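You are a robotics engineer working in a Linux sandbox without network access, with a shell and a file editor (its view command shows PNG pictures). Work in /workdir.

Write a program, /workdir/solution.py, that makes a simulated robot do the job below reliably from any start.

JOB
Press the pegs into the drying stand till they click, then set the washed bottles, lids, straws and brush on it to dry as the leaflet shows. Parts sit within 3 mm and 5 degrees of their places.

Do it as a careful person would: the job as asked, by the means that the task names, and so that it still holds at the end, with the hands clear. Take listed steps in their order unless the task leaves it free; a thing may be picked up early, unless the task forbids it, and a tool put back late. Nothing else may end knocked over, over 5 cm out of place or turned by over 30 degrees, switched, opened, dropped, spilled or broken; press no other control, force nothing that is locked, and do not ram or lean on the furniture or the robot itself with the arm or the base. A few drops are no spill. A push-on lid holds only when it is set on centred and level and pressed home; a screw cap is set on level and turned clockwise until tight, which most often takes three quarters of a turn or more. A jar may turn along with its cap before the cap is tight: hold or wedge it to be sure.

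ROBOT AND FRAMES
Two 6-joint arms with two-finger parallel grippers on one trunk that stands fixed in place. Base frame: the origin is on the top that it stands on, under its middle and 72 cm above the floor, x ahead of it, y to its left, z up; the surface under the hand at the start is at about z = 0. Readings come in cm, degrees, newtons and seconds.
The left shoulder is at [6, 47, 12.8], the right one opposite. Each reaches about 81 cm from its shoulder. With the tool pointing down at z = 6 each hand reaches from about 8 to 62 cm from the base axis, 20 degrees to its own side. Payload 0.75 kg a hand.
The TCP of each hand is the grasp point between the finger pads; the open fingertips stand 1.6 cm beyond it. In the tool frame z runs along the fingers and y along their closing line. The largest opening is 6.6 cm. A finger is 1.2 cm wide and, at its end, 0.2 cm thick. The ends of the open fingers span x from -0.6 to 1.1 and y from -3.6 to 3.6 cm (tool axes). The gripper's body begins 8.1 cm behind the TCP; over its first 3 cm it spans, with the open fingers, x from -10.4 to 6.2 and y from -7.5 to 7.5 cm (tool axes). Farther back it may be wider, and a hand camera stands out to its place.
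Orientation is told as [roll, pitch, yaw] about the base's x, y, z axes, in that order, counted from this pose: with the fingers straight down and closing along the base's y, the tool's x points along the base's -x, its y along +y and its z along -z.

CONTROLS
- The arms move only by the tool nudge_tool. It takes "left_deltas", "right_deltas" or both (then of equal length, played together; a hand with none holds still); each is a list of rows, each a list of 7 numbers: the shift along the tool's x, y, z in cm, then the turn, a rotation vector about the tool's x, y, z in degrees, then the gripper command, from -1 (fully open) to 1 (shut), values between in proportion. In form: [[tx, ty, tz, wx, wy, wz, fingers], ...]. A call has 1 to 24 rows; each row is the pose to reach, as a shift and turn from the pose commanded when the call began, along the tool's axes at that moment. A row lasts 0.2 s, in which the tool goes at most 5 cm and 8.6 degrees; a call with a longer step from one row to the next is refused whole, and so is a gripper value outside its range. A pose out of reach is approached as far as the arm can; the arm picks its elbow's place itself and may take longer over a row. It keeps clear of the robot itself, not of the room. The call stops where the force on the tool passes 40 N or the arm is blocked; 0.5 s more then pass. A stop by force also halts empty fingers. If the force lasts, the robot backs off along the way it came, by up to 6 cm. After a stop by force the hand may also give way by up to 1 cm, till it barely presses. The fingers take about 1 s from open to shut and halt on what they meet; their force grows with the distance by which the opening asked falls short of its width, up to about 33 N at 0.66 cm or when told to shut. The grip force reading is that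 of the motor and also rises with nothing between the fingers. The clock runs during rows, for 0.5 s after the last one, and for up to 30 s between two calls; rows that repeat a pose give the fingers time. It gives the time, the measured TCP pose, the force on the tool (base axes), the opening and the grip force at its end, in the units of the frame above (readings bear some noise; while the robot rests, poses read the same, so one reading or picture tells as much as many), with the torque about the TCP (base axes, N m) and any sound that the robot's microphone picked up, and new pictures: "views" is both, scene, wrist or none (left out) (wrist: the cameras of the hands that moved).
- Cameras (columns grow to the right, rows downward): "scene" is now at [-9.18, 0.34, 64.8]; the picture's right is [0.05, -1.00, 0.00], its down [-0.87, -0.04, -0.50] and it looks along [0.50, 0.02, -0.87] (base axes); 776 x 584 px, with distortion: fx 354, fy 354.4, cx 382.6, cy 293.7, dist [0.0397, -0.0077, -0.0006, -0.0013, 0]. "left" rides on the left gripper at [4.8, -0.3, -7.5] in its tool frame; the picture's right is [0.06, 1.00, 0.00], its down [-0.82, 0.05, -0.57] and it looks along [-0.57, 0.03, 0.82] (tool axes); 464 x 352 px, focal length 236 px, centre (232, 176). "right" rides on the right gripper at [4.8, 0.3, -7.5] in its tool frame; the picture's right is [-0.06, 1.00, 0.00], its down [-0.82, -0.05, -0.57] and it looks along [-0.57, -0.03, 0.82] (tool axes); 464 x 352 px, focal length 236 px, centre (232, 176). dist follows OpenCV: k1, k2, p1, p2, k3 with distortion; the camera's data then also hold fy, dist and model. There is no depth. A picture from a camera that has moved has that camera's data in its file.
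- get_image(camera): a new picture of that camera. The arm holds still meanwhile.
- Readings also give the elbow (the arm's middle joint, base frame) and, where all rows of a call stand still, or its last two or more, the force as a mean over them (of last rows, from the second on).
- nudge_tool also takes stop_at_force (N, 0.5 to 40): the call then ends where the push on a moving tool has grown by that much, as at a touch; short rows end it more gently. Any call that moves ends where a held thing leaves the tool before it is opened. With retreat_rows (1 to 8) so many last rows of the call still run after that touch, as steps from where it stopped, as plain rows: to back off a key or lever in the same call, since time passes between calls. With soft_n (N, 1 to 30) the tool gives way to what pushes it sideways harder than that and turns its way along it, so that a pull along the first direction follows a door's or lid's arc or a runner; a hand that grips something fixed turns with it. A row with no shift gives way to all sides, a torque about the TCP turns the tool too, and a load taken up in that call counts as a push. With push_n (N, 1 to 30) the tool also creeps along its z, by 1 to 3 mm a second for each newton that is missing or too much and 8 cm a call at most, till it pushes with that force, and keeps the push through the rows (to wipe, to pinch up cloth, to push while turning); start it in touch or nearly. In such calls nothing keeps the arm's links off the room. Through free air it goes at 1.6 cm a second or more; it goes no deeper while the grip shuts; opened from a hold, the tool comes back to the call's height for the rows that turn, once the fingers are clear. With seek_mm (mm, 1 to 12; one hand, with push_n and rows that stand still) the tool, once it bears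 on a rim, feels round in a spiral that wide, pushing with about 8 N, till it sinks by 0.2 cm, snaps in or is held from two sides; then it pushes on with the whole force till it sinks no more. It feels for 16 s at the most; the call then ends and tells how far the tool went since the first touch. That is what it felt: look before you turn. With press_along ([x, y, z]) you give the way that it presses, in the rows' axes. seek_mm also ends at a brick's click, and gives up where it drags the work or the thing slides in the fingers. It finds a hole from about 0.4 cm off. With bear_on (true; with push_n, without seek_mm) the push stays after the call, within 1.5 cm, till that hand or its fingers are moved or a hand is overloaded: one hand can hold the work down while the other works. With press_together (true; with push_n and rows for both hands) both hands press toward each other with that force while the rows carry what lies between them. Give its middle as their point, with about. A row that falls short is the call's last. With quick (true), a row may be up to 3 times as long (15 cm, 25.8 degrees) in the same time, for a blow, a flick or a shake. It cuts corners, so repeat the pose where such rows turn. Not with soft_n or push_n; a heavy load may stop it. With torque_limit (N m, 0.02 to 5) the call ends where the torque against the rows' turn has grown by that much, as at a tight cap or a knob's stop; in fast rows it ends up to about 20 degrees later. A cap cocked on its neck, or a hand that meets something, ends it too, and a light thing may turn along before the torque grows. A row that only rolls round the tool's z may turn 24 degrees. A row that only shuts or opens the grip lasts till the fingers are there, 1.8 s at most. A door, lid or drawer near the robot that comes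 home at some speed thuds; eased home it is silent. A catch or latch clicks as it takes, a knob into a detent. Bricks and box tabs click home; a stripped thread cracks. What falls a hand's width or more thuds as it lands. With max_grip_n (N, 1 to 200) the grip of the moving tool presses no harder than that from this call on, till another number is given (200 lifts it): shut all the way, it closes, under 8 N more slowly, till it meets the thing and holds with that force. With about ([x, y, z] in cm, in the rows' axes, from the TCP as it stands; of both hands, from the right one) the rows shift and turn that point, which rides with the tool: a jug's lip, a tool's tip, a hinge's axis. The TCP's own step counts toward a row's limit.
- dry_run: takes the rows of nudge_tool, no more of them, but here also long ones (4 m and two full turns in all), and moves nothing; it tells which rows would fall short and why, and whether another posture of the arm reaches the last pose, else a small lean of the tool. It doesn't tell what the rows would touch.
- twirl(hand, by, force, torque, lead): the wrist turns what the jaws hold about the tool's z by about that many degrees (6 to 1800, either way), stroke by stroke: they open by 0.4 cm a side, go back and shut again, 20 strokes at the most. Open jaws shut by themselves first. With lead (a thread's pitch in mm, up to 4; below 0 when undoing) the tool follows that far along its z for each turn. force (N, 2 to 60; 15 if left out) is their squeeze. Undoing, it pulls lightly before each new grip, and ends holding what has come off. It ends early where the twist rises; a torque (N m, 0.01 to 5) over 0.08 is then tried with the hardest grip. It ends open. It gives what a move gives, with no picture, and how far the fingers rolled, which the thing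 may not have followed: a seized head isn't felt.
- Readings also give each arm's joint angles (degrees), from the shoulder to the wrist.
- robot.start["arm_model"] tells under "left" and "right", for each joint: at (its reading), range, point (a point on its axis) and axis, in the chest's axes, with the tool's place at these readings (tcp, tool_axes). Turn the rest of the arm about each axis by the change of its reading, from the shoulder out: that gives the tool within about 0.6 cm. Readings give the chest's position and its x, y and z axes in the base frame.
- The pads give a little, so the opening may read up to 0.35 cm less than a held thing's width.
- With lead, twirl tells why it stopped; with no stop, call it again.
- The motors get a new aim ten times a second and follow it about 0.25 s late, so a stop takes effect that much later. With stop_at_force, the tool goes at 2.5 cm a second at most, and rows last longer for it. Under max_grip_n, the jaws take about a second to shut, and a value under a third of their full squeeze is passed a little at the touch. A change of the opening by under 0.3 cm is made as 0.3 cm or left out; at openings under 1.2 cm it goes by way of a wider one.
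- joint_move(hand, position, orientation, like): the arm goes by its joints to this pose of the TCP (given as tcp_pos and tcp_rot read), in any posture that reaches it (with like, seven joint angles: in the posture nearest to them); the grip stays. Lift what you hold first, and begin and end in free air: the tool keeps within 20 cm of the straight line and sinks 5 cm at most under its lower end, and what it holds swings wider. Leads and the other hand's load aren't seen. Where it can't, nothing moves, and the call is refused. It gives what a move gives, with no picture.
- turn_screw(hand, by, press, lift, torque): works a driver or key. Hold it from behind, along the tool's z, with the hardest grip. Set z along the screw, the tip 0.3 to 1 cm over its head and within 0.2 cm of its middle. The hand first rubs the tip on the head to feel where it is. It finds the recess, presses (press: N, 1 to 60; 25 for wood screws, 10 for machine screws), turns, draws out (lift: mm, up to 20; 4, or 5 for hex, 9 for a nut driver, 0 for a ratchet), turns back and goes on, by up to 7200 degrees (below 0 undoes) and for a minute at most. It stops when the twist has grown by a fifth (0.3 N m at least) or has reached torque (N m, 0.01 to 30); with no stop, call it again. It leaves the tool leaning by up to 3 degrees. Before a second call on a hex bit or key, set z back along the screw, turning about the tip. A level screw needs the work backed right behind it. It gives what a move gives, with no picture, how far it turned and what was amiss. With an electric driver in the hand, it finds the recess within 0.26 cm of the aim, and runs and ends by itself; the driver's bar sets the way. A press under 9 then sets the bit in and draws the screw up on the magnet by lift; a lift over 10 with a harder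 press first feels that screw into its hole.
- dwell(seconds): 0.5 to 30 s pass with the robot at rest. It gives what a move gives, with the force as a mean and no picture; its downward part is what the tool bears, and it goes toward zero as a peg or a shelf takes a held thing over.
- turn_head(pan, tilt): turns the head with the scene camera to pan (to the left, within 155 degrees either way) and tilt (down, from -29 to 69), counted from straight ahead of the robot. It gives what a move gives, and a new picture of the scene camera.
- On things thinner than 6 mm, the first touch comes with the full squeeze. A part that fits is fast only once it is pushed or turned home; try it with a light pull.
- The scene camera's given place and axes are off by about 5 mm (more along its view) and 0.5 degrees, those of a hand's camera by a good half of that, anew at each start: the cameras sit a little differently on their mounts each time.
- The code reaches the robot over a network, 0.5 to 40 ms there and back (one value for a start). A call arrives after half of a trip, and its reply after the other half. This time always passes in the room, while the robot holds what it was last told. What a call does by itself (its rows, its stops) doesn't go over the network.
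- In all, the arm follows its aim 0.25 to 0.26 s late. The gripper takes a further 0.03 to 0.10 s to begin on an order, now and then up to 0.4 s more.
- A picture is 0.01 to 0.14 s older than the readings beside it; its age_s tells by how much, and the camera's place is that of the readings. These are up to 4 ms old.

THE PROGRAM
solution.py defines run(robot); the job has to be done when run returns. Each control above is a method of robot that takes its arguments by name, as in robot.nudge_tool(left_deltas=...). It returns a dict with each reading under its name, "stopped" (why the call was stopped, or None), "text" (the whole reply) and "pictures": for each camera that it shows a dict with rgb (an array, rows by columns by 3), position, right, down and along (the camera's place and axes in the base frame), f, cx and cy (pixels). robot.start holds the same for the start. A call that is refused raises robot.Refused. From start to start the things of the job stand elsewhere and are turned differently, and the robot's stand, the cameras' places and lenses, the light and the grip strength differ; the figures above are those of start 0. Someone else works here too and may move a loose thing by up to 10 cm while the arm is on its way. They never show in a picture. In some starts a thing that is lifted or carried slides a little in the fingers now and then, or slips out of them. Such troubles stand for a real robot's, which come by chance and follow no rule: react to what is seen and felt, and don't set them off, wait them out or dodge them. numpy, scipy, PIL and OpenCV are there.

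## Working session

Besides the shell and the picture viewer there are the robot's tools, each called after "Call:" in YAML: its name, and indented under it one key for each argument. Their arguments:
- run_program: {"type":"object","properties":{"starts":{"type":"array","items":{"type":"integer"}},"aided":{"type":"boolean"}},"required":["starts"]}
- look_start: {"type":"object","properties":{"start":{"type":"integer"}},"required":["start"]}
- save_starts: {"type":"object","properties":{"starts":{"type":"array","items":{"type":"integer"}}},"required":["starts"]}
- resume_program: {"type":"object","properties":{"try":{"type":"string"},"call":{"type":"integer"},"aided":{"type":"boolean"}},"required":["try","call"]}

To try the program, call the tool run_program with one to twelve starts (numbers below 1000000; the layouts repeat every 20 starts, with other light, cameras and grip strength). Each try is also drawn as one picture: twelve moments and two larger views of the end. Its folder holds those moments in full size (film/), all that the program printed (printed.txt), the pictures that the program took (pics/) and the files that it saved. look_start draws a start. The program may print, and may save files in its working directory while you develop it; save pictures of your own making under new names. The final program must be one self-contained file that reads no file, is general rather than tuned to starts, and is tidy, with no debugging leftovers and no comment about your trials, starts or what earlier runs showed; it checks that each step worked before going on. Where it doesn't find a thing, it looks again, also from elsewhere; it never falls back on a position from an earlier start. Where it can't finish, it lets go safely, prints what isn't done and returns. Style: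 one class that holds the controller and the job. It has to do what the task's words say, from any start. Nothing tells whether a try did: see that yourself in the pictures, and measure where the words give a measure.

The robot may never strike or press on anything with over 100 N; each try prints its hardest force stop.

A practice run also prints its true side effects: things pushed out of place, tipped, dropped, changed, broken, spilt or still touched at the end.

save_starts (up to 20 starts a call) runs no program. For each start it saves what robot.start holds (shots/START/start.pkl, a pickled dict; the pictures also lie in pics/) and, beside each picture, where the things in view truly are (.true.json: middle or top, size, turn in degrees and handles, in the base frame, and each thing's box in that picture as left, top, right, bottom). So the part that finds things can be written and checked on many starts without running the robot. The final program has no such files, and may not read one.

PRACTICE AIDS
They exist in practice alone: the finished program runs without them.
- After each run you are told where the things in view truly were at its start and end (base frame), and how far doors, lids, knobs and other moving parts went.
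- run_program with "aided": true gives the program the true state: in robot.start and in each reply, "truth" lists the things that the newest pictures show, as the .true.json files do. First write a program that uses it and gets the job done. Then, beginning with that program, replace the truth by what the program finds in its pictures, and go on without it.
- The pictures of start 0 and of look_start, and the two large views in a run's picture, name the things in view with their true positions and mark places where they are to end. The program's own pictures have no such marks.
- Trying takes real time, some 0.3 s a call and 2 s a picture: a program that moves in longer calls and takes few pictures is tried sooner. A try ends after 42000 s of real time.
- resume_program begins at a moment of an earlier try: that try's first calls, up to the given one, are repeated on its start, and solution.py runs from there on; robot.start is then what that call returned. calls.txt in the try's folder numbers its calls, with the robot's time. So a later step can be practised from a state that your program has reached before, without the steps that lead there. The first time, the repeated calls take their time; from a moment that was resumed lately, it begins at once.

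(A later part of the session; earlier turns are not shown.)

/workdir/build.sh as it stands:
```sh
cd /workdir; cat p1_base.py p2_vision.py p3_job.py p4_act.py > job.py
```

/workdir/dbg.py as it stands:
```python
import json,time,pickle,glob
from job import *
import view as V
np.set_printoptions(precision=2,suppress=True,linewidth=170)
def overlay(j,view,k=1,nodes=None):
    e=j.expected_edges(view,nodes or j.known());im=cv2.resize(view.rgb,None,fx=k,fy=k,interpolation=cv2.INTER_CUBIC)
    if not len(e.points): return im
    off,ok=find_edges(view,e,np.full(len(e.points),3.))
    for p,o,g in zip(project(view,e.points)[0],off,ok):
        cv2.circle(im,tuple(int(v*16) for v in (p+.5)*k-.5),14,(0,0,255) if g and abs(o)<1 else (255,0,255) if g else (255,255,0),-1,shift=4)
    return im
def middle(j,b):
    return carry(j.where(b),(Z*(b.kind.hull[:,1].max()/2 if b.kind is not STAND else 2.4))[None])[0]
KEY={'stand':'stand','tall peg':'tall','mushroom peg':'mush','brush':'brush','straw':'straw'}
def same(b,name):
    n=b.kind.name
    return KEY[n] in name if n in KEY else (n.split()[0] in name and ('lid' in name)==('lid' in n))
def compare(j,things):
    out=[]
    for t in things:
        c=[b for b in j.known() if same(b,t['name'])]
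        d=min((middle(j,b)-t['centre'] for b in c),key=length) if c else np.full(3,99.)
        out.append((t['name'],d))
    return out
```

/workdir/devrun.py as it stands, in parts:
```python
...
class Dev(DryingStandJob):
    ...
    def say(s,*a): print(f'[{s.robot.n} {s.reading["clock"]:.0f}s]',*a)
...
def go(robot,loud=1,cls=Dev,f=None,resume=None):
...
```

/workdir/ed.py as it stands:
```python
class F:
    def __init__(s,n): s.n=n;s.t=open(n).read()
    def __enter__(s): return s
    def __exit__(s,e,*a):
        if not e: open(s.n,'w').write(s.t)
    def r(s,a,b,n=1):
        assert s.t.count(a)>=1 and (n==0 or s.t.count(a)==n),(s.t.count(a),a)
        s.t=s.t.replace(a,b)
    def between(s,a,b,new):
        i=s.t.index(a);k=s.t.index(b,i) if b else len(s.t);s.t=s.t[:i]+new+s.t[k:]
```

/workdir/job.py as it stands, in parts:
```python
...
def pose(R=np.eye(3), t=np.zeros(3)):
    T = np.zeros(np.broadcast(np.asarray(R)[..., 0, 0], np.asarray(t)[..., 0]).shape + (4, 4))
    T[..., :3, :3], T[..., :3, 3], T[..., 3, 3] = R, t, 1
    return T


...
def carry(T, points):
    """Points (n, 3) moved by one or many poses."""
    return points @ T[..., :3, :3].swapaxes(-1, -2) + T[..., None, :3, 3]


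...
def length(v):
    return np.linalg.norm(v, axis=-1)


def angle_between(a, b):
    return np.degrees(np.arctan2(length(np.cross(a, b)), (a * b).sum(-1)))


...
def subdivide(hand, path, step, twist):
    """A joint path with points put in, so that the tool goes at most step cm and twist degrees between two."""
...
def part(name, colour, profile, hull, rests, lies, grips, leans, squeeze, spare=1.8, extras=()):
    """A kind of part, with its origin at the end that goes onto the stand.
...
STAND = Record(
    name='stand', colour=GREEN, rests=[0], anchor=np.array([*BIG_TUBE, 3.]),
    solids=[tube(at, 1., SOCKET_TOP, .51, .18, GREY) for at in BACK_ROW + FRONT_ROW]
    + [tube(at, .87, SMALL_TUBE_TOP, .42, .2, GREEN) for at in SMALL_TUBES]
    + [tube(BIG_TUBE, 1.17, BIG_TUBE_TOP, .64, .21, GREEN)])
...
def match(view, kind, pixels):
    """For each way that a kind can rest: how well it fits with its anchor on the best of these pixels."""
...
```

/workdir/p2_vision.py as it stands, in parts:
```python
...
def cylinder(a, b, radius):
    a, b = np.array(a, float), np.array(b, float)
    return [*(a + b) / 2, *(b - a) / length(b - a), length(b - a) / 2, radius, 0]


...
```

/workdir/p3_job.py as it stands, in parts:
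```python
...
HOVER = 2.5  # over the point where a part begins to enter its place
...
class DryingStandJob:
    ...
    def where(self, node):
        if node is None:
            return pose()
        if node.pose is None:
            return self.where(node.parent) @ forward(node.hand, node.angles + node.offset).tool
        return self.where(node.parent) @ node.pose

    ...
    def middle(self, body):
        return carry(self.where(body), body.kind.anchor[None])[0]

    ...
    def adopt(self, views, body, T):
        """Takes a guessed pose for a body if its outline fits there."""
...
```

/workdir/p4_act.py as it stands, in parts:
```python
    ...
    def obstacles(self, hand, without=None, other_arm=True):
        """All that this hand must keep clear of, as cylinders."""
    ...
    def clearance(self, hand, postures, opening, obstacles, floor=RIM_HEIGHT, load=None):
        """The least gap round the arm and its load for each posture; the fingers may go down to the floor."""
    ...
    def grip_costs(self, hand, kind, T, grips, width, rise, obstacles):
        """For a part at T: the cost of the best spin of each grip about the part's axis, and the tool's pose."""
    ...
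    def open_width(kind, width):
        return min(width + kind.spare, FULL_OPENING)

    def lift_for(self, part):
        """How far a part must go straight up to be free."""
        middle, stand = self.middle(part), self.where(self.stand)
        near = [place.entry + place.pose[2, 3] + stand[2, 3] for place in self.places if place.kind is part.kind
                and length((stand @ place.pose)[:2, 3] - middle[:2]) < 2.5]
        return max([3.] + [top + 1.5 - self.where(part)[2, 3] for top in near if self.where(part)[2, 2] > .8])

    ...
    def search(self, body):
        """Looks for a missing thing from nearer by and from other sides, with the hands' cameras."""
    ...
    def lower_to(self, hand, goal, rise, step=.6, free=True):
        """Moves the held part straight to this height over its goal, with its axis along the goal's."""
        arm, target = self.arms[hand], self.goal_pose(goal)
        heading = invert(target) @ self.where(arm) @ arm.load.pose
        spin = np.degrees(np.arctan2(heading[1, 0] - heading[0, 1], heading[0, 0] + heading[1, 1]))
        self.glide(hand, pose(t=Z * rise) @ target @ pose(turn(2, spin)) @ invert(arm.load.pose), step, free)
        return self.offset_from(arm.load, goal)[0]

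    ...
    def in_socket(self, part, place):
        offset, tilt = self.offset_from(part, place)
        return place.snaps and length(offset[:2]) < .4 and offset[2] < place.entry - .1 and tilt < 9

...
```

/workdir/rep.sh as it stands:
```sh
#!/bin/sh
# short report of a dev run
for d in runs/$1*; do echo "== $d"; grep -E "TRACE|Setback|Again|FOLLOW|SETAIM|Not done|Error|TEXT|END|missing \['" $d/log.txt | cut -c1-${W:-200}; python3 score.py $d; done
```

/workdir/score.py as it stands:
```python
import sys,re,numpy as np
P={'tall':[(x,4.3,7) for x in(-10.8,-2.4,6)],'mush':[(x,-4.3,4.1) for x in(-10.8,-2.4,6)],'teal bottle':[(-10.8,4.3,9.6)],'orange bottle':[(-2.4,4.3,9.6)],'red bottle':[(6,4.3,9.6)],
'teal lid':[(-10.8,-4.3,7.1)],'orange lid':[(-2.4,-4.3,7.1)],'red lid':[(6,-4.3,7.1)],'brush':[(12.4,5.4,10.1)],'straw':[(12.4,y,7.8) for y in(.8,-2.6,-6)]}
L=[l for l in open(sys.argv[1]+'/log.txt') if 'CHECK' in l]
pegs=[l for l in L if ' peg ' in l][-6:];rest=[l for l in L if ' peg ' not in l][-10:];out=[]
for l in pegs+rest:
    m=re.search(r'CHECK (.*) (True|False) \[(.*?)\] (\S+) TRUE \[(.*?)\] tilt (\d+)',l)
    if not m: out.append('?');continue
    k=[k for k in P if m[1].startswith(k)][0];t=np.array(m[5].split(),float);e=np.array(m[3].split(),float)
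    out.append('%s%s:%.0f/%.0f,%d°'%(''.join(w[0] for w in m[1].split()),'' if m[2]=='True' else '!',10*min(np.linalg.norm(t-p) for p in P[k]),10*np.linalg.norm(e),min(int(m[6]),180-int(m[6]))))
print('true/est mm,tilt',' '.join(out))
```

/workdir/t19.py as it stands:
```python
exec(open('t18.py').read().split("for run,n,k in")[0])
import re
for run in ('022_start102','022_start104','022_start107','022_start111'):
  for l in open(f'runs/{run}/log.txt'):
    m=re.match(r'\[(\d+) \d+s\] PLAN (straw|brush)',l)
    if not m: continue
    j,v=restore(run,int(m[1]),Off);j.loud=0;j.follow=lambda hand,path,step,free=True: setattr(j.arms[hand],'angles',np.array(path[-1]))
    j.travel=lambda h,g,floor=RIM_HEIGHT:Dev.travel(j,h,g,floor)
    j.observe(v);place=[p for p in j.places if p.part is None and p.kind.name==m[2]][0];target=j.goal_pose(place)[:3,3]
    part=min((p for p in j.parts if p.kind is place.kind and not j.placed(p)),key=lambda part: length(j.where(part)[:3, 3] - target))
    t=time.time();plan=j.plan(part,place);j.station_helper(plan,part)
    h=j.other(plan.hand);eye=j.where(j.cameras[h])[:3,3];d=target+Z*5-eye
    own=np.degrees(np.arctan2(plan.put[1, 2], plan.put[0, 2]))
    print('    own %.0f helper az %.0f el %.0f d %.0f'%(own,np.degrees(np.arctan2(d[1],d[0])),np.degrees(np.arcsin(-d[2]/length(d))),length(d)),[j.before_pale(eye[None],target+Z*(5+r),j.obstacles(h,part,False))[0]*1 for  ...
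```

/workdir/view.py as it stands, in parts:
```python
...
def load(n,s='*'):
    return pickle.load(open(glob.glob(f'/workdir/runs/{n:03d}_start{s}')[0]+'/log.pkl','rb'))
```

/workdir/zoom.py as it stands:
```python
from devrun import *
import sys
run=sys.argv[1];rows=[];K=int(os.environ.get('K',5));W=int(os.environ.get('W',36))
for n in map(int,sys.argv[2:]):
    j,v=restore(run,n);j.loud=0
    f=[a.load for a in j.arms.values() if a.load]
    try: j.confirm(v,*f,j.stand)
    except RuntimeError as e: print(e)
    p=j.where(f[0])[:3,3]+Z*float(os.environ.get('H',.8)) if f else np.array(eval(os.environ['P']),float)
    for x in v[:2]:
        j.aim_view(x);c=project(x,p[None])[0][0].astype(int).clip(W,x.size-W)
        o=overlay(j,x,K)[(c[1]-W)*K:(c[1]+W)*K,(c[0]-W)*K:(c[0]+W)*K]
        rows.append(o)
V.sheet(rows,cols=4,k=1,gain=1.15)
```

```bash
cd /workdir && python3 - <<'E'
from ed import F
with F('p2_vision.py') as f:
    f.r('''def surface_balls(kind):''','''def hull_at(kind, T):
    """The cylinders that enclose a thing at the pose T."""
    if kind is STAND:
        pieces = [(shape.at, shape.at + Z * shape.h.max(), shape.r.max()) for shape in STAND.solids]
    else:
        pieces = [(Z * low, Z * high, radius) for low, high, radius in kind.hull]
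    return [cylinder(*carry(T, np.array([a, b])), radius) for a, b, radius in pieces]


def surface_balls(kind):''')
with F('p4_act.py') as f:
    f.between("""            T = self.where(body)
            if not body.ever_found or""","        if other_arm:","""            if body.ever_found and body is not without and body is not self.arms[hand].load:
                cylinders += hull_at(body.kind, self.where(body))
""")
    f.r("""    def grip_costs(self, hand, kind, T, grips, width, rise, obstacles):
        \"\"\"For a part at T: the cost of the best spin of each grip about the part's axis, and the tool's pose.\"\"\"
""","""    def grip_costs(self, hand, kind, T, grips, width, rise, obstacles, hull=()):
        \"\"\"For a part at T: the cost of the best spin of each grip about the part's axis, and the tool's pose.
        The part's own hull counts as an obstacle only until it is lifted.\"\"\"
""")
    f.r("""        for station in postures:
            good = np.isfinite(cost)
            if good.any():
                gaps = self.clearance(hand, station[good], self.open_width(kind, width), obstacles, floor)
""","""        for station, things in zip(postures, 3 * [np.vstack([obstacles, *hull])] + 2 * [obstacles]):
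            good = np.isfinite(cost)
            if good.any():
                gaps = self.clearance(hand, station[good], self.open_width(kind, width), things, floor)
""")
    f.r("""        picks, puts, plans = {}, {}, []
""","""        things = {hand: self.obstacles(hand, part, other_arm=False) for hand in hands}
        picks, puts, plans = {}, {}, []
""")
    f.r("""place.entry + HOVER, self.obstacles(hand, part, other_arm=False))
            for T in poses""","""place.entry + HOVER, things[hand])
            for T in poses""")
    f.r("self.lift_for(part), self.obstacles(hand, other_arm=False))","self.lift_for(part), things[hand], hull_at(kind, self.where(part)))")
    f.r("""            things = {hand: self.obstacles(hand, part, other_arm=False) for hand in hands}
            for goal""","""            for goal""")
    f.r("""            offset = self.lower_to(hand, goal, -.1 if goal.kind is None else .05, step=.25, free=False)
""","""            offset = self.lower_to(hand, goal, -.2 if goal.guides else .05 if goal.entry else -.1, step=.25, free=False)
""")
    f.r("""        if self.in_socket(part, place) and not part.fast:
""","""        if part.glimpsed:
            part.found = False
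            self.search(part)
        if self.in_socket(part, place) and not part.fast:
""")
with F('p3_job.py') as f:
    f.r("ever_found=False, fast=False)","ever_found=False, glimpsed=False, fast=False)")
    f.r("""                if self.adopt(views, missing[0], best.pose):
                    missing.pop(0)
""","""                # a part that has been moved may lie any way up, which does not show well from afar
                missing[0].glimpsed = missing[0].ever_found and view.node.parent is None
                if self.adopt(views, missing[0], best.pose):
                    missing.pop(0)
""")
with F('devrun.py') as f:
    f.r("    for b in [j.stand]+j.parts+j.places: b.kind","    for b in [j.stand]+j.parts: vars(b).setdefault('glimpsed',False)\n    for b in [j.stand]+j.parts+j.places: b.kind")
E
sh build.sh; grep -B45 -A22 "Again: the straw" runs/023_start208/log.txt | grep -E "held|Again|PLAN|FREE|obs" | cut -c1-180;  grep -B6 -A5 "otherwise" runs/023_start213/log.txt | cut -c1-200
```

```text
[651 1378s]   obs [] wrong []
[651 1378s] PLAN straw left cost 5.5 h 8.5 lean 65 at [26.24 33.38  1.78] q [ 49.   8. 126. -16.  66. -29.] [  88.   29.   97. -100.   32.  119.]  0.2s
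[658 1393s]   obs [('straw', 89.0, 0.99)] wrong []
[660 1396s]   obs [('straw', 84.0, 0.99)] wrong []
[664 1402s]   obs [('straw', 59.0, 0.85)] wrong [('straw', 22)]
[668 1419s]   obs [('straw', 122.0, 0.86), ('stand', 220.0, 0.89)] wrong []
[668 1419s]   held [ 0.43 -0.52  5.54] 3.2 p -63.7 s 0.1 [ 7.85 -0.03  4.85] w 0.69 TRUE [12.41 -5.77 13.3 ] tilt 1
[670 1422s]   obs [('straw', 119.0, 0.82), ('stand', 241.0, 0.88)] wrong []
[670 1422s]   held [ 0.08 -0.08  4.23] 0.2 p -63.8 s 0.1 [ 7.82 -0.03  4.87] w 0.69 TRUE [12.32 -5.97 12.  ] tilt 2
[676 1432s]   obs [('straw', 121.0, 0.79), ('stand', 240.0, 0.91)] wrong []
[676 1432s]   held [ 0.18 -0.24  3.05] 0.9 p -63.8 s 0.2 [ 7.76 -0.05  4.93] w 0.69 TRUE [12.32 -5.97 10.8 ] tilt 2
[678 1436s]   obs [('straw', 117.0, 0.82), ('stand', 249.0, 0.9)] wrong []
[678 1436s]   held [-0.11  0.07  4.19] 0.5 p -64.2 s 0.5 [ 7.87 -0.1   4.78] w 0.69 TRUE [12.22 -6.08 12.  ] tilt 2
[684 1446s]   obs [('straw', 118.0, 0.81), ('stand', 242.0, 0.89)] wrong []
[684 1446s]   held [ 0.22 -0.27  2.89] 1.3 p -63.9 s 0.4 [ 7.76 -0.08  4.88] w 0.69 TRUE [12.32 -5.97 10.6 ] tilt 1
[686 1449s]   obs [('straw', 124.0, 0.82), ('stand', 243.0, 0.9)] wrong []
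[686 1449s]   held [ 0.22 -0.34  4.31] 1.8 p -62.3 s 0.6 [ 7.59 -0.11  5.09] w 0.69 TRUE [12.32 -5.97 12.  ] tilt 1
[689 1454s]   obs [('straw', 125.0, 0.78), ('stand', 242.0, 0.9)] wrong []
[689 1454s]   held [-0.1  -0.06  3.98] 0.5 p -61.7 s 0.5 [ 7.62 -0.1   5.15] w 0.69 TRUE [12.22 -6.18 11.7 ] tilt 1
[695 1464s]   obs [('straw', 125.0, 0.8), ('stand', 246.0, 0.9)] wrong []
[695 1464s]   held [ 0.21 -0.4   3.04] 1.7 p -60.6 s 0.2 [ 7.51 -0.05  5.38] w 0.69 TRUE [12.32 -6.07 10.8 ] tilt 2
Again: the straw does not go in
[699 1471s]   obs [] wrong []
[703 1479s]   obs [('straw', 110.0, 0.83), ('stand', 225.0, 0.9)] wrong []
[703 1479s]   held [-0.42  0.71  5.5 ] 3.8 p -64.0 s 0.2 [ 7.91 -0.03  4.64] w 0.69 TRUE [12.02 -6.08 13.2 ] tilt 4
[705 1483s]   obs [('straw', 116.0, 0.81), ('stand', 234.0, 0.92)] wrong []
[705 1483s]   held [-0.02  0.03  4.09] 0.3 p -64.1 s 0.1 [ 7.92 -0.03  4.63] w 0.69 TRUE [12.41 -5.87 11.9 ] tilt 0
[708 1488s]   obs [('straw', 103.0, 0.83), ('stand', 260.0, 0.89)] wrong []
[708 1488s]   held [-0.02 -0.01  2.14] 0.3 p -64.3 s -0.0 [ 7.89 -0.02  4.66] w 0.69 TRUE [12.42 -5.97  9.9 ] tilt 0
[713 1497s]   obs [('straw', 140.0, 0.79), ('stand', 322.0, 0.87)] wrong []
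[713 1497s] FREE straw [-0.04  0.04 -0.  ] 0.5 stand [25.56  0.15] TRUE [12.42 -5.97  7.8 ] tilt 0
[718 1517s]   obs [] wrong []
[721 1525s]   obs [] wrong []
[723 1531s]   obs [] wrong []
[728 1546s]   obs [] wrong []
[730 1550s]   obs [] wrong []
[502 1043s] FREE orange lid [-0.01 -0.09  0.04] 0.2 stand [25.92 -0.26] TRUE [-2.35 -4.31  7.1 ] tilt 0
[503 1044s]   obs [] wrong []
[503 1044s] PLAN teal lid left cost 2.4 h 1.4 lean 30 at [32.38 31.43  1.98] q [ 45.  12. 122. -25.  65. 127.] [ 81.   6. 119. -32.  48.  79.]  0.5s
[513 1071s]   obs [('teal lid', 0.0, 0.0)] wrong [('teal lid', 19)]
[513 1071s]   obs [('teal lid', 50.0, 1.0)] wrong []
[513 1071s] TRACE fill > pick > grip
Setback: the teal lid lies otherwise than planned
[516 1076s]   glide [ 0.06 -0.11 -0.04] [ 0.6  0.  -4.9]
[517 1077s]   obs [] wrong []
[517 1077s] PLAN teal lid left cost 2.5 h 1.4 lean 30 at [31.57 26.33  2.03] q [ 55.  11. 125. -33.  58. 117.] [ 81.   6. 118. -32.  49.  80.]  0.5s
[523 1085s]   obs [('teal lid', 68.0, 1.0)] wrong []
[524 1087s]   glide [ 0.03 -0.19  0.12] [ 0.4 -1.5  2.1]
```

```bash
cd /workdir && K=3 W=58 H=3.5 python3 zoom.py 023_start208 668 670 676 705
```

```text
(no output)
```

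View /workdir/v/a.png

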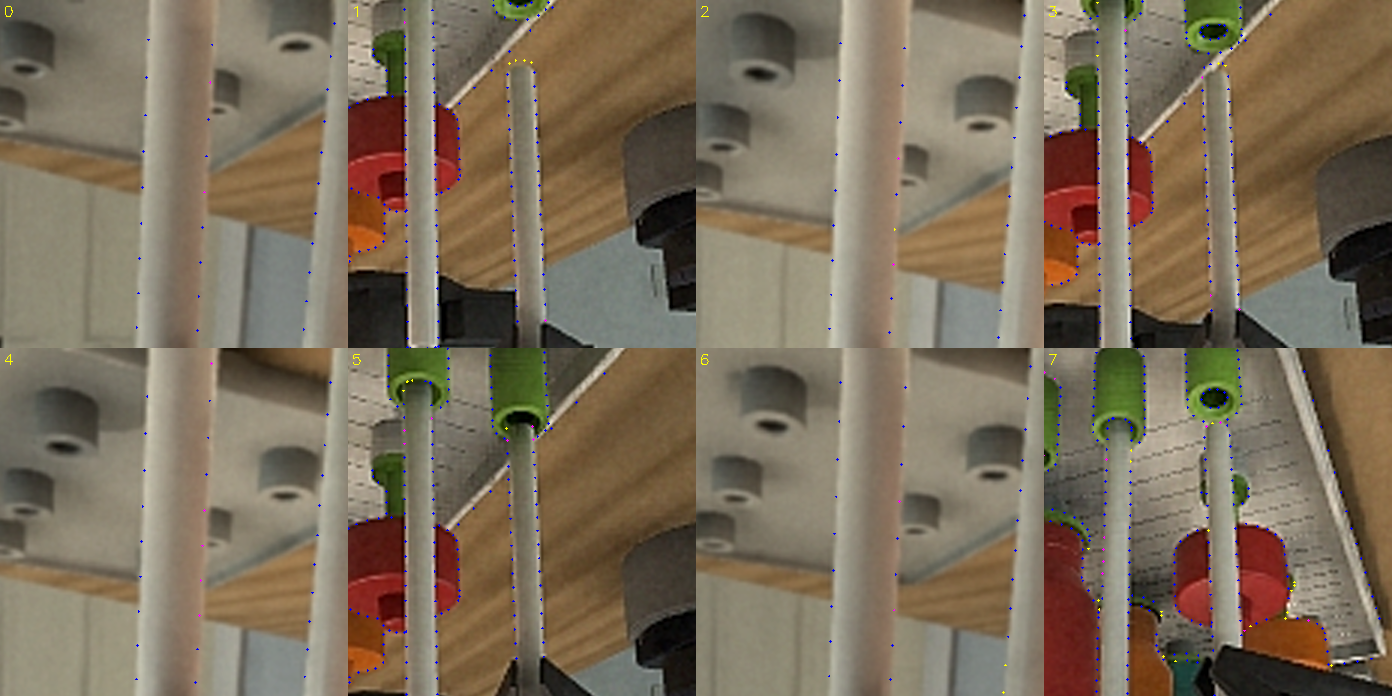

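```bash
cd /workdir && python3 - <<'E'
from ed import F
with F('p4_act.py') as f:
    f.r("cost = 3 * np.cos(np.radians(azimuth - own)) ** 2 + (","cost = 1.5 / (np.sin(np.radians(azimuth - own)) ** 2 + .1) + (")
E
sh build.sh; sed -i "s/for run in ('022_start102','022_start104','022_start107','022_start111')/for run in ('023_start208','023_start212','023_start213','023_start217')/" t19.py; python3 t19.py 2>&1 | cut -c1-170 | sed 's/np.int64//g' | grep -v obs
```

```text
[564 1210s] PLAN brush right cost 4.8 h 8.5 lean 55 at [ 20.51 -34.23   2.52] q [ -3.   1. 146.  42.  66.  53.] [  30.   23.  101.   62.   79. -122.]  0.3s
    own 132 helper az -12 el 32 d 24 [(0), (0), (0)] 0.4s
[594 1272s] PLAN straw left cost 3.5 h 8.5 lean 55 at [23.05 33.16  1.77] q [ 57.  12. 125. -17.  74. -21.] [ 85.  42.  66. -59.  59.  91.]  0.3s
    own -20 helper az 108 el 20 d 23 [(1), (0), (0)] 0.5s
[621 1324s] PLAN straw left cost 4.4 h 7.0 lean 55 at [19.82 32.99  1.73] q [ 60.   8. 131. -15.  72. -18.] [ 86.  35.  82. -66.  42.  94.]  0.2s
    own -37 helper az 108 el 30 d 23 [(0), (1), (0)] 0.4s
[651 1378s] PLAN straw left cost 5.3 h 8.5 lean 65 at [26.24 33.38  1.78] q [ 49.   9. 126. -16.  66. -29.] [  87.   29.   97. -100.   31.  119.]  0.2s
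    own -52 helper az 72 el 40 d 23 [(1), (0), (1)] 0.4s
[539 1118s] PLAN brush right cost 10.5 h 8.5 lean 55 at [ 17.66 -33.87   2.58] q [  3.   5. 144.  32.  70.  62.] [  32.   23.  101.   56.   76. -125.]  0.3s
    own 132 helper az -12 el 32 d 24 [(0), (0), (0)] 0.5s
[569 1184s] PLAN straw left cost 3.1 h 8.5 lean 55 at [25.57 36.5   1.77] q [ 51.  10. 128. -23.  70. -27.] [ 86.  43.  63. -59.  59.  89.]  0.2s
    own -21 helper az 108 el 20 d 23 [(1), (0), (0)] 0.4s
[599 1241s] PLAN straw left cost 3.5 h 8.5 lean 55 at [22.37 36.49  1.77] q [ 56.   8. 132. -20.  70. -23.] [ 87.  35.  79. -64.  43.  89.]  0.2s
    own -37 helper az 84 el 40 d 23 [(1), (1), (0)] 0.4s
[629 1296s] PLAN straw left cost 4.0 h 8.5 lean 55 at [19.14 36.52  1.75] q [ 61.   5. 136. -17.  70. -20.] [ 87.  30.  88. -69.  31.  88.]  0.2s
    own -50 helper az 72 el 40 d 23 [(1), (0), (1)] 0.4s
[544 1120s] PLAN brush right cost 6.8 h 7.5 lean 65 at [ 20.8  -33.97   2.5 ] q [  5.  -8. 150.  39.  57.  71.] [  28.   30.   98.   68.   81. -127.]  0.3s
    own 127 helper az -12 el 22 d 23 [(0), (0), (0)] 0.3s
[577 1185s] PLAN straw left cost 4.5 h 8.5 lean 55 at [26.86 31.44  1.74] q [  2.  -4. 149.  57.  49.  46.] [ 80.  41.  67. -54.  56.  81.]  0.2s
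    own -22 helper az 72 el 30 d 23 [(0), (0), (0)] 0.4s
[606 1245s] PLAN straw left cost 5.0 h 8.5 lean -55 at [23.65 31.44  1.73] q [ 56.  13. 123. -13.  77. 150.] [ 83.  41.  69. -55.  57. -96.]  0.2s
    own -25 helper az 96 el 40 d 23 [(1), (1), (0)] 0.4s
[637 1307s] PLAN straw left cost 4.2 h 7.0 lean 55 at [20.43 31.44  1.73] q [ 60.   9. 129. -12.  75. -26.] [ 85.  39.  75. -58.  50.  86.]  0.2s
    own -32 helper az 84 el 30 d 23 [(0), (1), (0)] 0.4s
[522 1088s] PLAN brush right cost 5.6 h 8.5 lean 65 at [ 21.61 -31.48   2.55] q [ 11.  -9. 151.  38.  52.  83.] [  33.   25.  105.   67.   74. -121.]  0.3s
    own 124 helper az -12 el 32 d 24 [(0), (0), (0)] 0.4s
[552 1151s] PLAN straw left cost 4.4 h 8.5 lean 55 at [26.79 33.64  1.73] q [ -1.  -4. 149.  50.  51.  52.] [ 85.  41.  67. -59.  64.  97.]  0.2s
    own -17 helper az 108 el 20 d 23 [(1), (1), (0)] 0.4s
[588 1222s] PLAN straw left cost 4.5 h 8.5 lean 65 at [23.59 33.64  1.75] q [ 53.   6. 130. -16.  67. -25.] [ 86.  30.  95. -93.  40. 118.]  0.2s
    own -43 helper az 48 el 30 d 23 [(1), (0), (0)] 0.5s
[619 1281s] PLAN straw left cost 4.5 h 8.5 lean 65 at [20.36 33.64  1.71] q [ 59.   3. 134. -13.  67. -21.] [ 89.  29.  98. -95.  39. 120.]  0.2s
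    own -47 helper az 72 el 40 d 23 [(1), (0), (1)] 0.4s
```

```bash
cd /workdir && cat runs/021_start104/printed.txt | cut -c1-200; grep -n -i "leav\|left the\|slip\|thud" runs/021_start104/calls.txt | head; grep -il "slipped" runs/*/log.txt runs/*/printed.txt; head -c 600 runs/021_start104/calls.txt; grep -h "held" runs/023*/log.txt | awk '{print}' | python3 -c "
import sys,re
prev=None
for l in sys.stdin:
    m=re.match(r'\[(\d+) .* p (\S+) s (\S+) \[(.*?)\] w (\S+)',l)
    cur=(int(m[1]),float(m[2]),[float(x) for x in m[4].split()],float(m[5]))
    if prev and 0<cur[0]-prev[0]<5 and abs(cur[3]-prev[3])<.2 and (abs(cur[1]-prev[1])>4 or max(abs(a-b) for a,b in zip(cur[2],prev[2]))>.5): print(prev,cur)
    prev=cur
" | head -20
```

```text
Setback: the red bottle has slipped in the left hand
Setback: the orange bottle is not seen where it should be
Setback: the orange bottle is not seen where it should be
Setback: the orange bottle is not seen where it should be
Setback: the left arm does not get where it is sent
Setback: the left arm does not get where it is sent
Setback: the left arm does not get where it is sent
runs/021_start104/printed.txt
1 0.9 s joint_move
2 1.6 s joint_move
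3 8.7 s nudge_tool
4 12.6 s nudge_tool
5 16.1 s nudge_tool
6 19.4 s nudge_tool
7 20.1 s nudge_tool
8 23.3 s nudge_tool
9 26.2 s nudge_tool
10 27.0 s nudge_tool
11 30.9 s nudge_tool
12 31.7 s nudge_tool
13 37.0 s nudge_tool
14 37.7 s nudge_tool
15 41.6 s nudge_tool
16 42.3 s nudge_tool
17 46.6 s nudge_tool
18 50.6 s nudge_tool
19 55.9 s nudge_tool
20 56.6 s nudge_tool
21 60.8 s nudge_tool
22 61.5 s nudge_tool
23 65.0 s nudge_tool
24 68.1 s nudge_tool
25 68.8 s nudge_tool
26 73.8 s nudge_tool
27 74.5 s nudge_tool
28 78.2 s nudge_tool
29 81.7 s nudge_tool
30 
```

```bash
cd /workdir && cat > dropper.py <<'E'
from devrun import *
PLANS=[[(0,1),(9,1),(13,1)],[(3,1),(12,1),(15,1)],[(2,1),(6,1),(11,1)],[(5,1),(8,2),(14,1)],[(1,1),(4,1),(12,1)],[(7,1),(10,1),(13,1)],[(0,1),(3,1),(6,2),(12,1)],[(4,1),(9,1),(11,1),(14,1)]]
class Dropper(Dev):
    def __init__(s,robot):
        super().__init__(robot);s.seed=int(os.getcwd().split('start')[-1]) if 'start' in os.getcwd() else int(robot.start['left_tcp_pos'][0]*100)
        s.rng=np.random.default_rng(s.seed);s.drops=list(PLANS[s.seed%8]);s.reseat=[12,14] if s.seed%2 else [];print('DROPS',os.getcwd(),s.drops)
    def fill(s,place):
        s.now=[i for i,p in enumerate(s.places) if p is place][0];super().fill(place)
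    def sits(s,part,place,leeway=0.):
        r=super().sits(part,place,leeway)
        if r and getattr(s,'now',None) in s.reseat and not leeway:
            s.fake=getattr(s,'fake',0)+1
            if s.fake==2: s.fake=0;s.reseat.remove(s.now);s.say('RESEAT')
            return False
        return r
    def follow(s,hand,path,step,free=True):
        a=s.arms[hand]
        if a.load is not None and step==2.5 and (s.now,s.places[s.now].goes) in s.drops:
            s.drops.remove((s.now,s.places[s.now].goes))
            fine=subdivide(hand,np.vstack([a.angles,path]),2.5,6);k=int(len(fine)*s.rng.random()*.98)+1
            super().follow(hand,fine[:k],step,free)
            s.say('DROP',a.load.kind.name,'from',s.middle(a.load),'axis',s.where(a.load)[:3,2])
            g=float(np.clip(1-2*(a.opening+1)/6.6,-1,1))
            s.robot.nudge_tool(**{hand+'_deltas':[[0]*6+[g]]*4});s.robot.nudge_tool(**{hand+'_deltas':[[0]*6+[1]]*2})
            path=fine[k-1:]
        super().follow(hand,path,step,free)
    def adopt(s,views,body,T):
        r=super().adopt(views,body,T)
        if r and s.robot.n>30: s.say('ADOPT',body.kind.name,middle(s,body),'tilt %.0f'%angle_between(s.where(body)[:3,2],Z),[(t['centre'],t['tilt']) for t in s.robot.truth or [] if same(body,t['name']) and length(middle(s,body)-t['centre'])<5])
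        return r
E
cat > solution.py <<'E'
import sys; sys.path.insert(0,'/workdir')
import devrun,dropper
def run(robot): devrun.go(robot,2,cls=dropper.Dropper)
E
python3 -c "import dropper"; sed -i 's/TRACE|Setback/DROP|ADOPT|RESEAT|TRACE|Setback/' rep.sh
```

```text
(no output)
```

Call:
run_program:
  starts: [304,305,306,307,308,309,310,319]
  aided: true

```text
start 304: the program ran to its end; ended at 1617 s after 753 calls; force stops 0; side effects: none; picture: runs/024_start304/film.png
truly, at the start (base frame, cm): drying stand base middle [25.5, -1.5, 2.4], turned -88.0 degrees; teal open bottle middle [39.6, 23.3, 7.4], turned 0.0 degrees; teal bottle lid middle [31.8, 31.5, 2.1], turned 0.0 degrees; thick straw middle [19.9, 31.5, 1.8], turned 0.0 degrees; orange open bottle middle [39.6, 39.7, 7.4], turned 0.0 degrees; orange bottle lid middle [31.8, 23.3, 2.1], turned 0.0 degrees; thick straw middle [23.1, 31.5, 1.8], turned 0.0 degrees; red open bottle middle [39.6, 31.5, 7.4], turned 0.0 degrees; red bottle lid middle [31.8, 39.7, 2.1], turned 0.0 degrees; thick straw middle [26.3, 31.5, 1.8], turned 0.0 degrees; small brush middle [21.2, -34.2, 2.5], turned 86.0 degrees; tall peg middle [37.9, -27.9, 6.6], turned -3.0 degrees; mushroom peg middle [29.4, -27.4, 3.7], turned -3.0 degrees; tall peg middle [37.5, -35.3, 6.6], turned -3.0 degrees; mushroom peg middle [29.0, -34.9, 3.7], turned -3.0 degrees; tall peg middle [37.1, -42.8, 6.6], turned -3.0 degrees
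truly, at the end (base frame, cm): drying stand base middle [25.3, -1.7, 2.4], turned -88.0 degrees; teal open bottle middle [29.3, 9.2, 9.6], turned 47.0 degrees; teal bottle lid middle [20.7, 8.9, 7.1], turned -80.0 degrees; thick straw middle [23.2, -14.2, 7.8], turned -20.0 degrees; orange open bottle middle [29.6, 0.8, 9.7], turned 29.0 degrees; orange bottle lid middle [20.9, 0.4, 7.1], turned 75.0 degrees; thick straw middle [26.6, -14.1, 7.8], turned -16.0 degrees; red open bottle middle [29.9, -7.6, 9.6], turned -20.0 degrees; red bottle lid middle [21.3, -7.8, 7.1], turned -167.0 degrees; thick straw middle [19.8, -14.3, 7.8], turned -66.0 degrees; small brush middle [31.2, -13.9, 10.1], turned 144.0 degrees; tall peg middle [29.3, 9.3, 7.0], turned 26.0 degrees; tall peg middle [29.6, 0.9, 7.1], turned -166.0 degrees; mushroom peg middle [21.0, 0.6, 4.1], turned -119.0 degrees; tall peg middle [29.9, -7.5, 7.0], turned 26.0 degrees; mushroom peg middle [21.3, -7.9, 4.1], turned -117.0 degrees
[753 1617s] CHECK straw True [ 0.   -0.01  0.01] 0.1 TRUE [12.4  -5.94  7.8 ] tilt 0
[753 1617s] END real 1906s

start 305: the program ran to its end; ended at 1936 s after 908 calls; force stops 0; side effects: none; picture: runs/024_start305/film.png
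truly, at the start (base frame, cm): drying stand base middle [26.2, -0.1, 2.4], turned -86.0 degrees; teal open bottle middle [39.0, 25.4, 7.4], turned -4.0 degrees; teal bottle lid middle [31.9, 34.1, 2.1], turned -4.0 degrees; thick straw middle [20.0, 35.1, 1.8], turned -4.0 degrees; orange open bottle middle [40.3, 41.7, 7.4], turned -4.0 degrees; orange bottle lid middle [31.2, 26.0, 2.1], turned -4.0 degrees; thick straw middle [23.2, 34.8, 1.8], turned -4.0 degrees; red open bottle middle [39.6, 33.6, 7.4], turned -4.0 degrees; red bottle lid middle [32.5, 42.3, 2.1], turned -4.0 degrees; thick straw middle [26.4, 34.6, 1.8], turned -4.0 degrees; small brush middle [21.5, -37.7, 2.5], turned 98.0 degrees; tall peg middle [36.5, -27.9, 6.6], turned 9.0 degrees; mushroom peg middle [28.1, -29.2, 3.7], turned 9.0 degrees; tall peg middle [37.6, -35.3, 6.6], turned 9.0 degrees; mushroom peg middle [29.2, -36.7, 3.7], turned 9.0 degrees; tall peg middle [38.8, -42.7, 6.6], turned 9.0 degrees
truly, at the end (base frame, cm): drying stand base middle [26.2, -0.1, 2.4], turned -86.0 degrees; teal open bottle middle [29.7, 11.0, 9.6], turned -63.0 degrees; teal bottle lid middle [21.1, 10.3, 7.1], turned -147.0 degrees; thick straw middle [21.1, -12.9, 7.8], turned -122.0 degrees; orange open bottle middle [30.4, 2.7, 9.6], turned 42.0 degrees; orange bottle lid middle [21.8, 2.0, 7.1], turned -99.0 degrees; thick straw middle [24.5, -12.6, 7.8], turned 15.0 degrees; red open bottle middle [30.9, -5.7, 9.6], turned 0.0 degrees; red bottle lid middle [22.4, -6.3, 7.1], turned -145.0 degrees; thick straw middle [27.9, -12.4, 7.8], turned -14.0 degrees; small brush middle [32.5, -12.0, 10.1], turned -80.0 degrees; tall peg middle [29.7, 11.0, 7.0], turned 171.0 degrees;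 tall peg middle [30.3, 2.6, 7.0], turned -169.0 degrees; mushroom peg middle [21.8, 2.0, 4.1], turned -82.0 degrees; tall peg middle [30.9, -5.7, 7.0], turned 34.0 degrees; mushroom peg middle [22.4, -6.4, 4.1], turned -130.0 degrees
[908 1936s] CHECK straw True [ 0.06 -0.11 -0.08] 0.8 TRUE [12.41 -5.98  7.8 ] tilt 180
[908 1936s] END real 2260s

start 306: the program ran to its end; ended at 2315 s after 1126 calls; force stops 1, the hardest at 43 N; side effects: none; picture: runs/024_start306/film.png
truly, at the start (base frame, cm): drying stand base middle [24.4, -0.3, 2.4], turned -81.0 degrees; teal open bottle middle [39.6, 23.3, 7.4], turned 0.0 degrees; teal bottle lid middle [31.8, 31.5, 2.1], turned 0.0 degrees; thick straw middle [19.9, 31.5, 1.8], turned 0.0 degrees; orange open bottle middle [39.6, 39.7, 7.4], turned 0.0 degrees; orange bottle lid middle [31.8, 23.3, 2.1], turned 0.0 degrees; thick straw middle [23.1, 31.5, 1.8], turned 0.0 degrees; red open bottle middle [39.6, 31.5, 7.4], turned 0.0 degrees; red bottle lid middle [31.8, 39.7, 2.1], turned 0.0 degrees; thick straw middle [26.3, 31.5, 1.8], turned 0.0 degrees; small brush middle [22.2, -30.8, 2.5], turned 88.0 degrees; tall peg middle [38.6, -23.7, 6.6], turned -1.0 degrees; mushroom peg middle [30.1, -23.6, 3.7], turned -1.0 degrees; tall peg middle [38.5, -31.2, 6.6], turned -1.0 degrees; mushroom peg middle [30.0, -31.1, 3.7], turned -1.0 degrees; tall peg middle [38.4, -38.7, 6.6], turned -1.0 degrees
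truly, at the end (base frame, cm): drying stand base middle [23.7, 0.2, 2.4], turned -83.0 degrees; teal open bottle middle [48.3, 16.8, 3.0], turned 71.0 degrees; teal bottle lid middle [18.1, 10.3, 7.1], turned -36.0 degrees; thick straw middle [19.3, -12.8, 7.8], turned -33.0 degrees; orange open bottle middle [27.6, 3.1, 9.7], turned 45.0 degrees; orange bottle lid middle [19.2, 1.9, 7.1], turned -78.0 degrees; thick straw middle [22.7, -12.4, 7.8], turned -34.0 degrees; red open bottle middle [28.7, -5.2, 9.6], turned -162.0 degrees; red bottle lid middle [20.1, -6.3, 7.1], turned -136.0 degrees; thick straw middle [26.0, -12.0, 7.8], turned -37.0 degrees; small brush middle [30.6, -11.4, 10.1], turned 27.0 degrees; tall peg middle [26.6, 11.5, 7.1], turned 133.0 degrees; tall peg middle [27.6, 3.2, 7.1], turned 177.0 degrees; mushroom peg middle [19.1, 2.1, 4.1], turned -88.0 degrees; tall peg middle [28.7, -5.1, 7.0], turned 90.0 degrees; mushroom peg middle [20.2, -6.3, 4.1], turned -101.0 degrees
Not done: teal bottle
[1123 2315s] END real 2888s

start 307: the program ran to its end; ended at 2284 s after 829 calls; force stops 0; side effects: none; picture: runs/024_start307/film.png
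truly, at the start (base frame, cm): drying stand base middle [26.5, 1.0, 2.4], turned -94.0 degrees; teal open bottle middle [39.7, 28.1, 7.4], turned 1.0 degrees; teal bottle lid middle [31.7, 36.1, 2.1], turned 1.0 degrees; thick straw middle [19.8, 35.9, 1.8], turned 1.0 degrees; orange open bottle middle [39.3, 44.5, 7.4], turned 1.0 degrees; orange bottle lid middle [31.9, 27.9, 2.1], turned 1.0 degrees; thick straw middle [23.0, 35.9, 1.8], turned 1.0 degrees; red open bottle middle [39.5, 36.3, 7.4], turned 1.0 degrees; red bottle lid middle [31.5, 44.3, 2.1], turned 1.0 degrees; thick straw middle [26.2, 36.0, 1.8], turned 1.0 degrees; small brush middle [20.4, -35.7, 2.5], turned 96.0 degrees; tall peg middle [35.6, -26.3, 6.6], turned 7.0 degrees; mushroom peg middle [27.2, -27.4, 3.7], turned 7.0 degrees; tall peg middle [36.6, -33.8, 6.6], turned 7.0 degrees; mushroom peg middle [28.1, -34.8, 3.7], turned 7.0 degrees; mushroom peg middle [29.1, -42.3, 3.7], turned 7.0 degrees
truly, at the end (base frame, cm): drying stand base middle [26.3, 0.7, 2.4], turned -94.0 degrees; teal open bottle middle [26.7, 5.2, 3.4], turned -6.0 degrees; teal bottle lid middle [22.7, 11.8, 7.1], turned 4.0 degrees; thick straw middle [19.8, 35.9, 1.8], turned 1.0 degrees; orange open bottle middle [31.0, 2.7, 9.6], turned -56.0 degrees; orange bottle lid middle [22.4, 3.4, 7.1], turned -78.0 degrees; thick straw middle [29.8, 19.7, 0.4], turned -95.0 degrees; red open bottle middle [30.1, -5.6, 9.7], turned -6.0 degrees; red bottle lid middle [21.7, -4.9, 7.1], turned 60.0 degrees; thick straw middle [26.2, -11.8, 7.8], turned -1.0 degrees; small brush middle [31.2, -12.1, 10.1], turned -113.0 degrees; tall peg middle [31.4, 11.2, 7.1], turned 118.0 degrees; tall peg middle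 [30.9, 2.8, 7.0], turned 97.0 degrees; mushroom peg middle [22.2, 3.4, 4.1], turned 126.0 degrees; tall peg middle [30.2, -5.6, 7.1], turned 96.0 degrees; mushroom peg middle [21.6, -5.0, 4.2], turned -114.0 degrees
Not done: teal bottle, straw, straw
[829 2284s] END real 2980s

start 308: the program ran to its end; ended at 1691 s after 768 calls; force stops 0; side effects: none; picture: runs/024_start308/film.png
truly, at the start (base frame, cm): drying stand base middle [25.6, 0.5, 2.4], turned -92.0 degrees; teal open bottle middle [40.1, 25.9, 7.4], turned 3.0 degrees; teal bottle lid middle [31.9, 33.7, 2.1], turned 3.0 degrees; thick straw middle [20.0, 33.1, 1.8], turned 3.0 degrees; orange open bottle middle [39.2, 42.3, 7.4], turned 3.0 degrees; orange bottle lid middle [32.3, 25.5, 2.1], turned 3.0 degrees; thick straw middle [23.2, 33.2, 1.8], turned 3.0 degrees; red open bottle middle [39.7, 34.1, 7.4], turned 3.0 degrees; red bottle lid middle [31.5, 41.9, 2.1], turned 3.0 degrees; thick straw middle [26.4, 33.4, 1.8], turned 3.0 degrees; small brush middle [20.9, -36.5, 2.5], turned 106.0 degrees; tall peg middle [34.3, -24.6, 6.6], turned 17.0 degrees; mushroom peg middle [26.2, -27.2, 3.7], turned 17.0 degrees; tall peg middle [36.5, -31.8, 6.6], turned 17.0 degrees; mushroom peg middle [28.4, -34.3, 3.7], turned 17.0 degrees; tall peg middle [38.7, -39.0, 6.6], turned 17.0 degrees
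truly, at the end (base frame, cm): drying stand base middle [25.4, 0.3, 2.4], turned -92.0 degrees; teal open bottle middle [29.9, 10.9, 9.7], turned -90.0 degrees; teal bottle lid middle [21.4, 11.2, 7.1], turned -80.0 degrees; thick straw middle [22.4, -12.0, 7.8], turned -24.0 degrees; orange open bottle middle [29.7, 2.7, 9.6], turned -70.0 degrees; orange bottle lid middle [21.2, 2.9, 7.1], turned 72.0 degrees; thick straw middle [25.8, -12.1, 7.8], turned -10.0 degrees; red open bottle middle [29.4, -5.8, 9.6], turned -8.0 degrees; red bottle lid middle [20.9, -5.6, 7.1], turned -149.0 degrees; thick straw middle [19.0, -12.0, 7.8], turned -36.0 degrees; small brush middle [30.3, -12.2, 10.1], turned 133.0 degrees; tall peg middle [30.0, 11.0, 7.1], turned 97.0 degrees; tall peg middle [29.8, 2.6, 7.0], turned -170.0 degrees; mushroom peg middle [21.2, 2.8, 4.2], turned -103.0 degrees; tall peg middle [29.5, -5.8, 7.0], turned 106.0 degrees; mushroom peg middle [20.9, -5.5, 4.1], turned 124.0 degrees
[768 1691s] CHECK straw True [ 0.02 -0.15 -0.  ] 0.1 TRUE [12.52 -5.97  7.8 ] tilt 0
[768 1691s] END real 1934s

start 309: the program ran to its end; ended at 2062 s after 1123 calls; force stops 3, the hardest at 71 N; side effects: dryer brush is still touched; picture: runs/024_start309/film.png
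truly, at the start (base frame, cm): drying stand base middle [26.5, -0.7, 2.4], turned -90.0 degrees; teal open bottle middle [39.6, 23.3, 7.4], turned 0.0 degrees; teal bottle lid middle [31.8, 31.5, 2.1], turned 0.0 degrees; thick straw middle [19.9, 31.5, 1.8], turned 0.0 degrees; orange open bottle middle [39.6, 39.7, 7.4], turned 0.0 degrees; orange bottle lid middle [31.8, 23.3, 2.1], turned 0.0 degrees; thick straw middle [23.1, 31.5, 1.8], turned 0.0 degrees; red open bottle middle [39.6, 31.5, 7.4], turned 0.0 degrees; red bottle lid middle [31.8, 39.7, 2.1], turned 0.0 degrees; thick straw middle [26.3, 31.5, 1.8], turned 0.0 degrees; small brush middle [22.3, -33.1, 2.5], turned 82.0 degrees; tall peg middle [39.4, -27.7, 6.6], turned -7.0 degrees; mushroom peg middle [31.0, -26.7, 3.7], turned -7.0 degrees; tall peg middle [38.5, -35.1, 6.6], turned -7.0 degrees; mushroom peg middle [30.1, -34.1, 3.7], turned -7.0 degrees; tall peg middle [37.6, -42.6, 6.6], turned -7.0 degrees
truly, at the end (base frame, cm): drying stand base middle [26.2, 0.0, 2.4], turned -90.0 degrees; teal open bottle middle [30.6, 10.8, 9.6], turned 16.0 degrees; teal bottle lid middle [21.9, 10.6, 7.1], turned 116.0 degrees; thick straw middle [19.9, 31.5, 1.8], turned 0.0 degrees; orange open bottle middle [30.5, 2.3, 9.6], turned -46.0 degrees; orange bottle lid middle [22.1, 2.2, 7.1], turned -18.0 degrees; thick straw middle [23.1, 31.5, 1.8], turned 0.0 degrees; red open bottle middle [30.5, -6.0, 9.7], turned -3.0 degrees; red bottle lid middle [22.0, -6.0, 7.1], turned -143.0 degrees; thick straw middle [26.3, 31.5, 1.8], turned 0.0 degrees; small brush middle [27.7, -51.3, 27.3], turned 93.0 degrees; tall peg middle [30.6, 10.8, 7.0], turned 153.0 degrees; tall peg middle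 [30.5, 2.4, 7.0], turned 176.0 degrees; mushroom peg middle [22.0, 2.4, 4.1], turned -97.0 degrees; tall peg middle [30.5, -6.0, 7.1], turned 18.0 degrees; mushroom peg middle [21.9, -6.0, 4.2], turned -113.0 degrees
Not done: brush, straw, straw, straw
[1122 2062s] END real 2486s

start 310: the program ran to its end; ended at 1835 s after 762 calls; force stops 0; side effects: none; picture: runs/024_start310/film.png
truly, at the start (base frame, cm): drying stand base middle [24.3, 0.0, 2.4], turned -92.0 degrees; teal open bottle middle [39.6, 23.3, 7.4], turned 0.0 degrees; teal bottle lid middle [31.8, 31.5, 2.1], turned 0.0 degrees; thick straw middle [19.9, 31.5, 1.8], turned 0.0 degrees; orange open bottle middle [39.6, 39.7, 7.4], turned 0.0 degrees; orange bottle lid middle [31.8, 23.3, 2.1], turned 0.0 degrees; thick straw middle [23.1, 31.5, 1.8], turned 0.0 degrees; red open bottle middle [39.6, 31.5, 7.4], turned 0.0 degrees; red bottle lid middle [31.8, 39.7, 2.1], turned 0.0 degrees; thick straw middle [26.3, 31.5, 1.8], turned 0.0 degrees; small brush middle [20.5, -37.4, 2.5], turned 97.0 degrees; tall peg middle [35.6, -27.8, 6.6], turned 8.0 degrees; mushroom peg middle [27.2, -29.0, 3.7], turned 8.0 degrees; tall peg middle [36.6, -35.2, 6.6], turned 8.0 degrees; mushroom peg middle [28.2, -36.4, 3.7], turned 8.0 degrees; tall peg middle [37.7, -42.6, 6.6], turned 8.0 degrees
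truly, at the end (base frame, cm): drying stand base middle [24.3, 0.0, 2.4], turned -92.0 degrees; teal open bottle middle [29.1, 10.5, 9.6], turned -64.0 degrees; teal bottle lid middle [31.8, 31.5, 2.1], turned 0.0 degrees; thick straw middle [21.3, -12.4, 7.8], turned -36.0 degrees; orange open bottle middle [28.8, 2.1, 9.7], turned 36.0 degrees; orange bottle lid middle [31.8, 23.3, 2.1], turned 0.0 degrees; thick straw middle [24.7, -12.5, 7.8], turned -18.0 degrees; red open bottle middle [28.4, -6.3, 9.7], turned 5.0 degrees; red bottle lid middle [31.8, 39.7, 2.1], turned 0.0 degrees; thick straw middle [17.9, -12.3, 7.8], turned -69.0 degrees; small brush middle [29.3, -12.6, 10.1], turned -67.0 degrees; tall peg middle [29.0, 10.6, 7.0], turned 150.0 degrees; mushroom peg middle [25.8, 11.7, 2.1], turned 177.0 degrees; tall peg middle [28.8, 2.2, 7.1], turned -175.0 degrees; mushroom peg middle [28.1, -36.5, 3.7], turned 8.0 degrees; tall peg middle [28.4, -6.2, 7.1], turned -127.0 degrees
Not done: mushroom peg, mushroom peg, mushroom peg, red lid, orange lid, teal lid
[762 1835s] END real 2272s

start 319: the program ran to its end; ended at 1946 s after 795 calls; force stops 0; side effects: none; picture: runs/024_start319/film.png
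truly, at the start (base frame, cm): drying stand base middle [24.9, -0.1, 2.4], turned -81.0 degrees; teal open bottle middle [39.4, 23.2, 7.4], turned 0.0 degrees; teal bottle lid middle [31.6, 31.4, 2.1], turned 0.0 degrees; thick straw middle [19.7, 31.4, 1.8], turned 0.0 degrees; orange open bottle middle [39.3, 39.6, 7.4], turned 0.0 degrees; orange bottle lid middle [31.6, 23.2, 2.1], turned 0.0 degrees; thick straw middle [22.9, 31.4, 1.8], turned 0.0 degrees; red open bottle middle [39.4, 31.4, 7.4], turned 0.0 degrees; red bottle lid middle [31.5, 39.6, 2.1], turned 0.0 degrees; thick straw middle [26.1, 31.4, 1.8], turned 0.0 degrees; small brush middle [19.8, -34.8, 2.5], turned 94.0 degrees; tall peg middle [35.4, -26.1, 6.6], turned 5.0 degrees; mushroom peg middle [27.0, -26.8, 3.7], turned 5.0 degrees; tall peg middle [36.1, -33.5, 6.6], turned 5.0 degrees; mushroom peg middle [27.6, -34.3, 3.7], turned 5.0 degrees; tall peg middle [36.7, -41.0, 6.6], turned 5.0 degrees
truly, at the end (base frame, cm): drying stand base middle [24.8, -0.2, 2.4], turned -81.0 degrees; teal open bottle middle [27.3, 11.1, 9.6], turned 28.0 degrees; teal bottle lid middle [18.8, 9.6, 7.1], turned 162.0 degrees; thick straw middle [24.2, -12.8, 7.8], turned 104.0 degrees; orange open bottle middle [28.5, 2.9, 9.6], turned 49.0 degrees; orange bottle lid middle [31.5, 23.3, 2.1], turned 0.0 degrees; thick straw middle [27.4, 23.9, 0.8], turned -55.0 degrees; red open bottle middle [29.9, -5.5, 9.6], turned 123.0 degrees; red bottle lid middle [31.4, 39.7, 2.1], turned 0.0 degrees; thick straw middle [27.5, -12.4, 7.8], turned -42.0 degrees; small brush middle [32.1, -11.6, 10.1], turned 145.0 degrees; tall peg middle [27.3, 11.1, 7.0], turned 142.0 degrees; tall peg middle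 [28.6, 2.8, 7.0], turned 173.0 degrees; mushroom peg middle [20.9, -31.3, 1.7], turned 143.0 degrees; tall peg middle [30.0, -5.5, 7.0], turned 18.0 degrees; mushroom peg middle [28.0, -41.8, 3.7], turned 5.0 degrees
Not done: mushroom peg, mushroom peg, red lid, orange lid, straw
[795 1946s] END real 2498s
```

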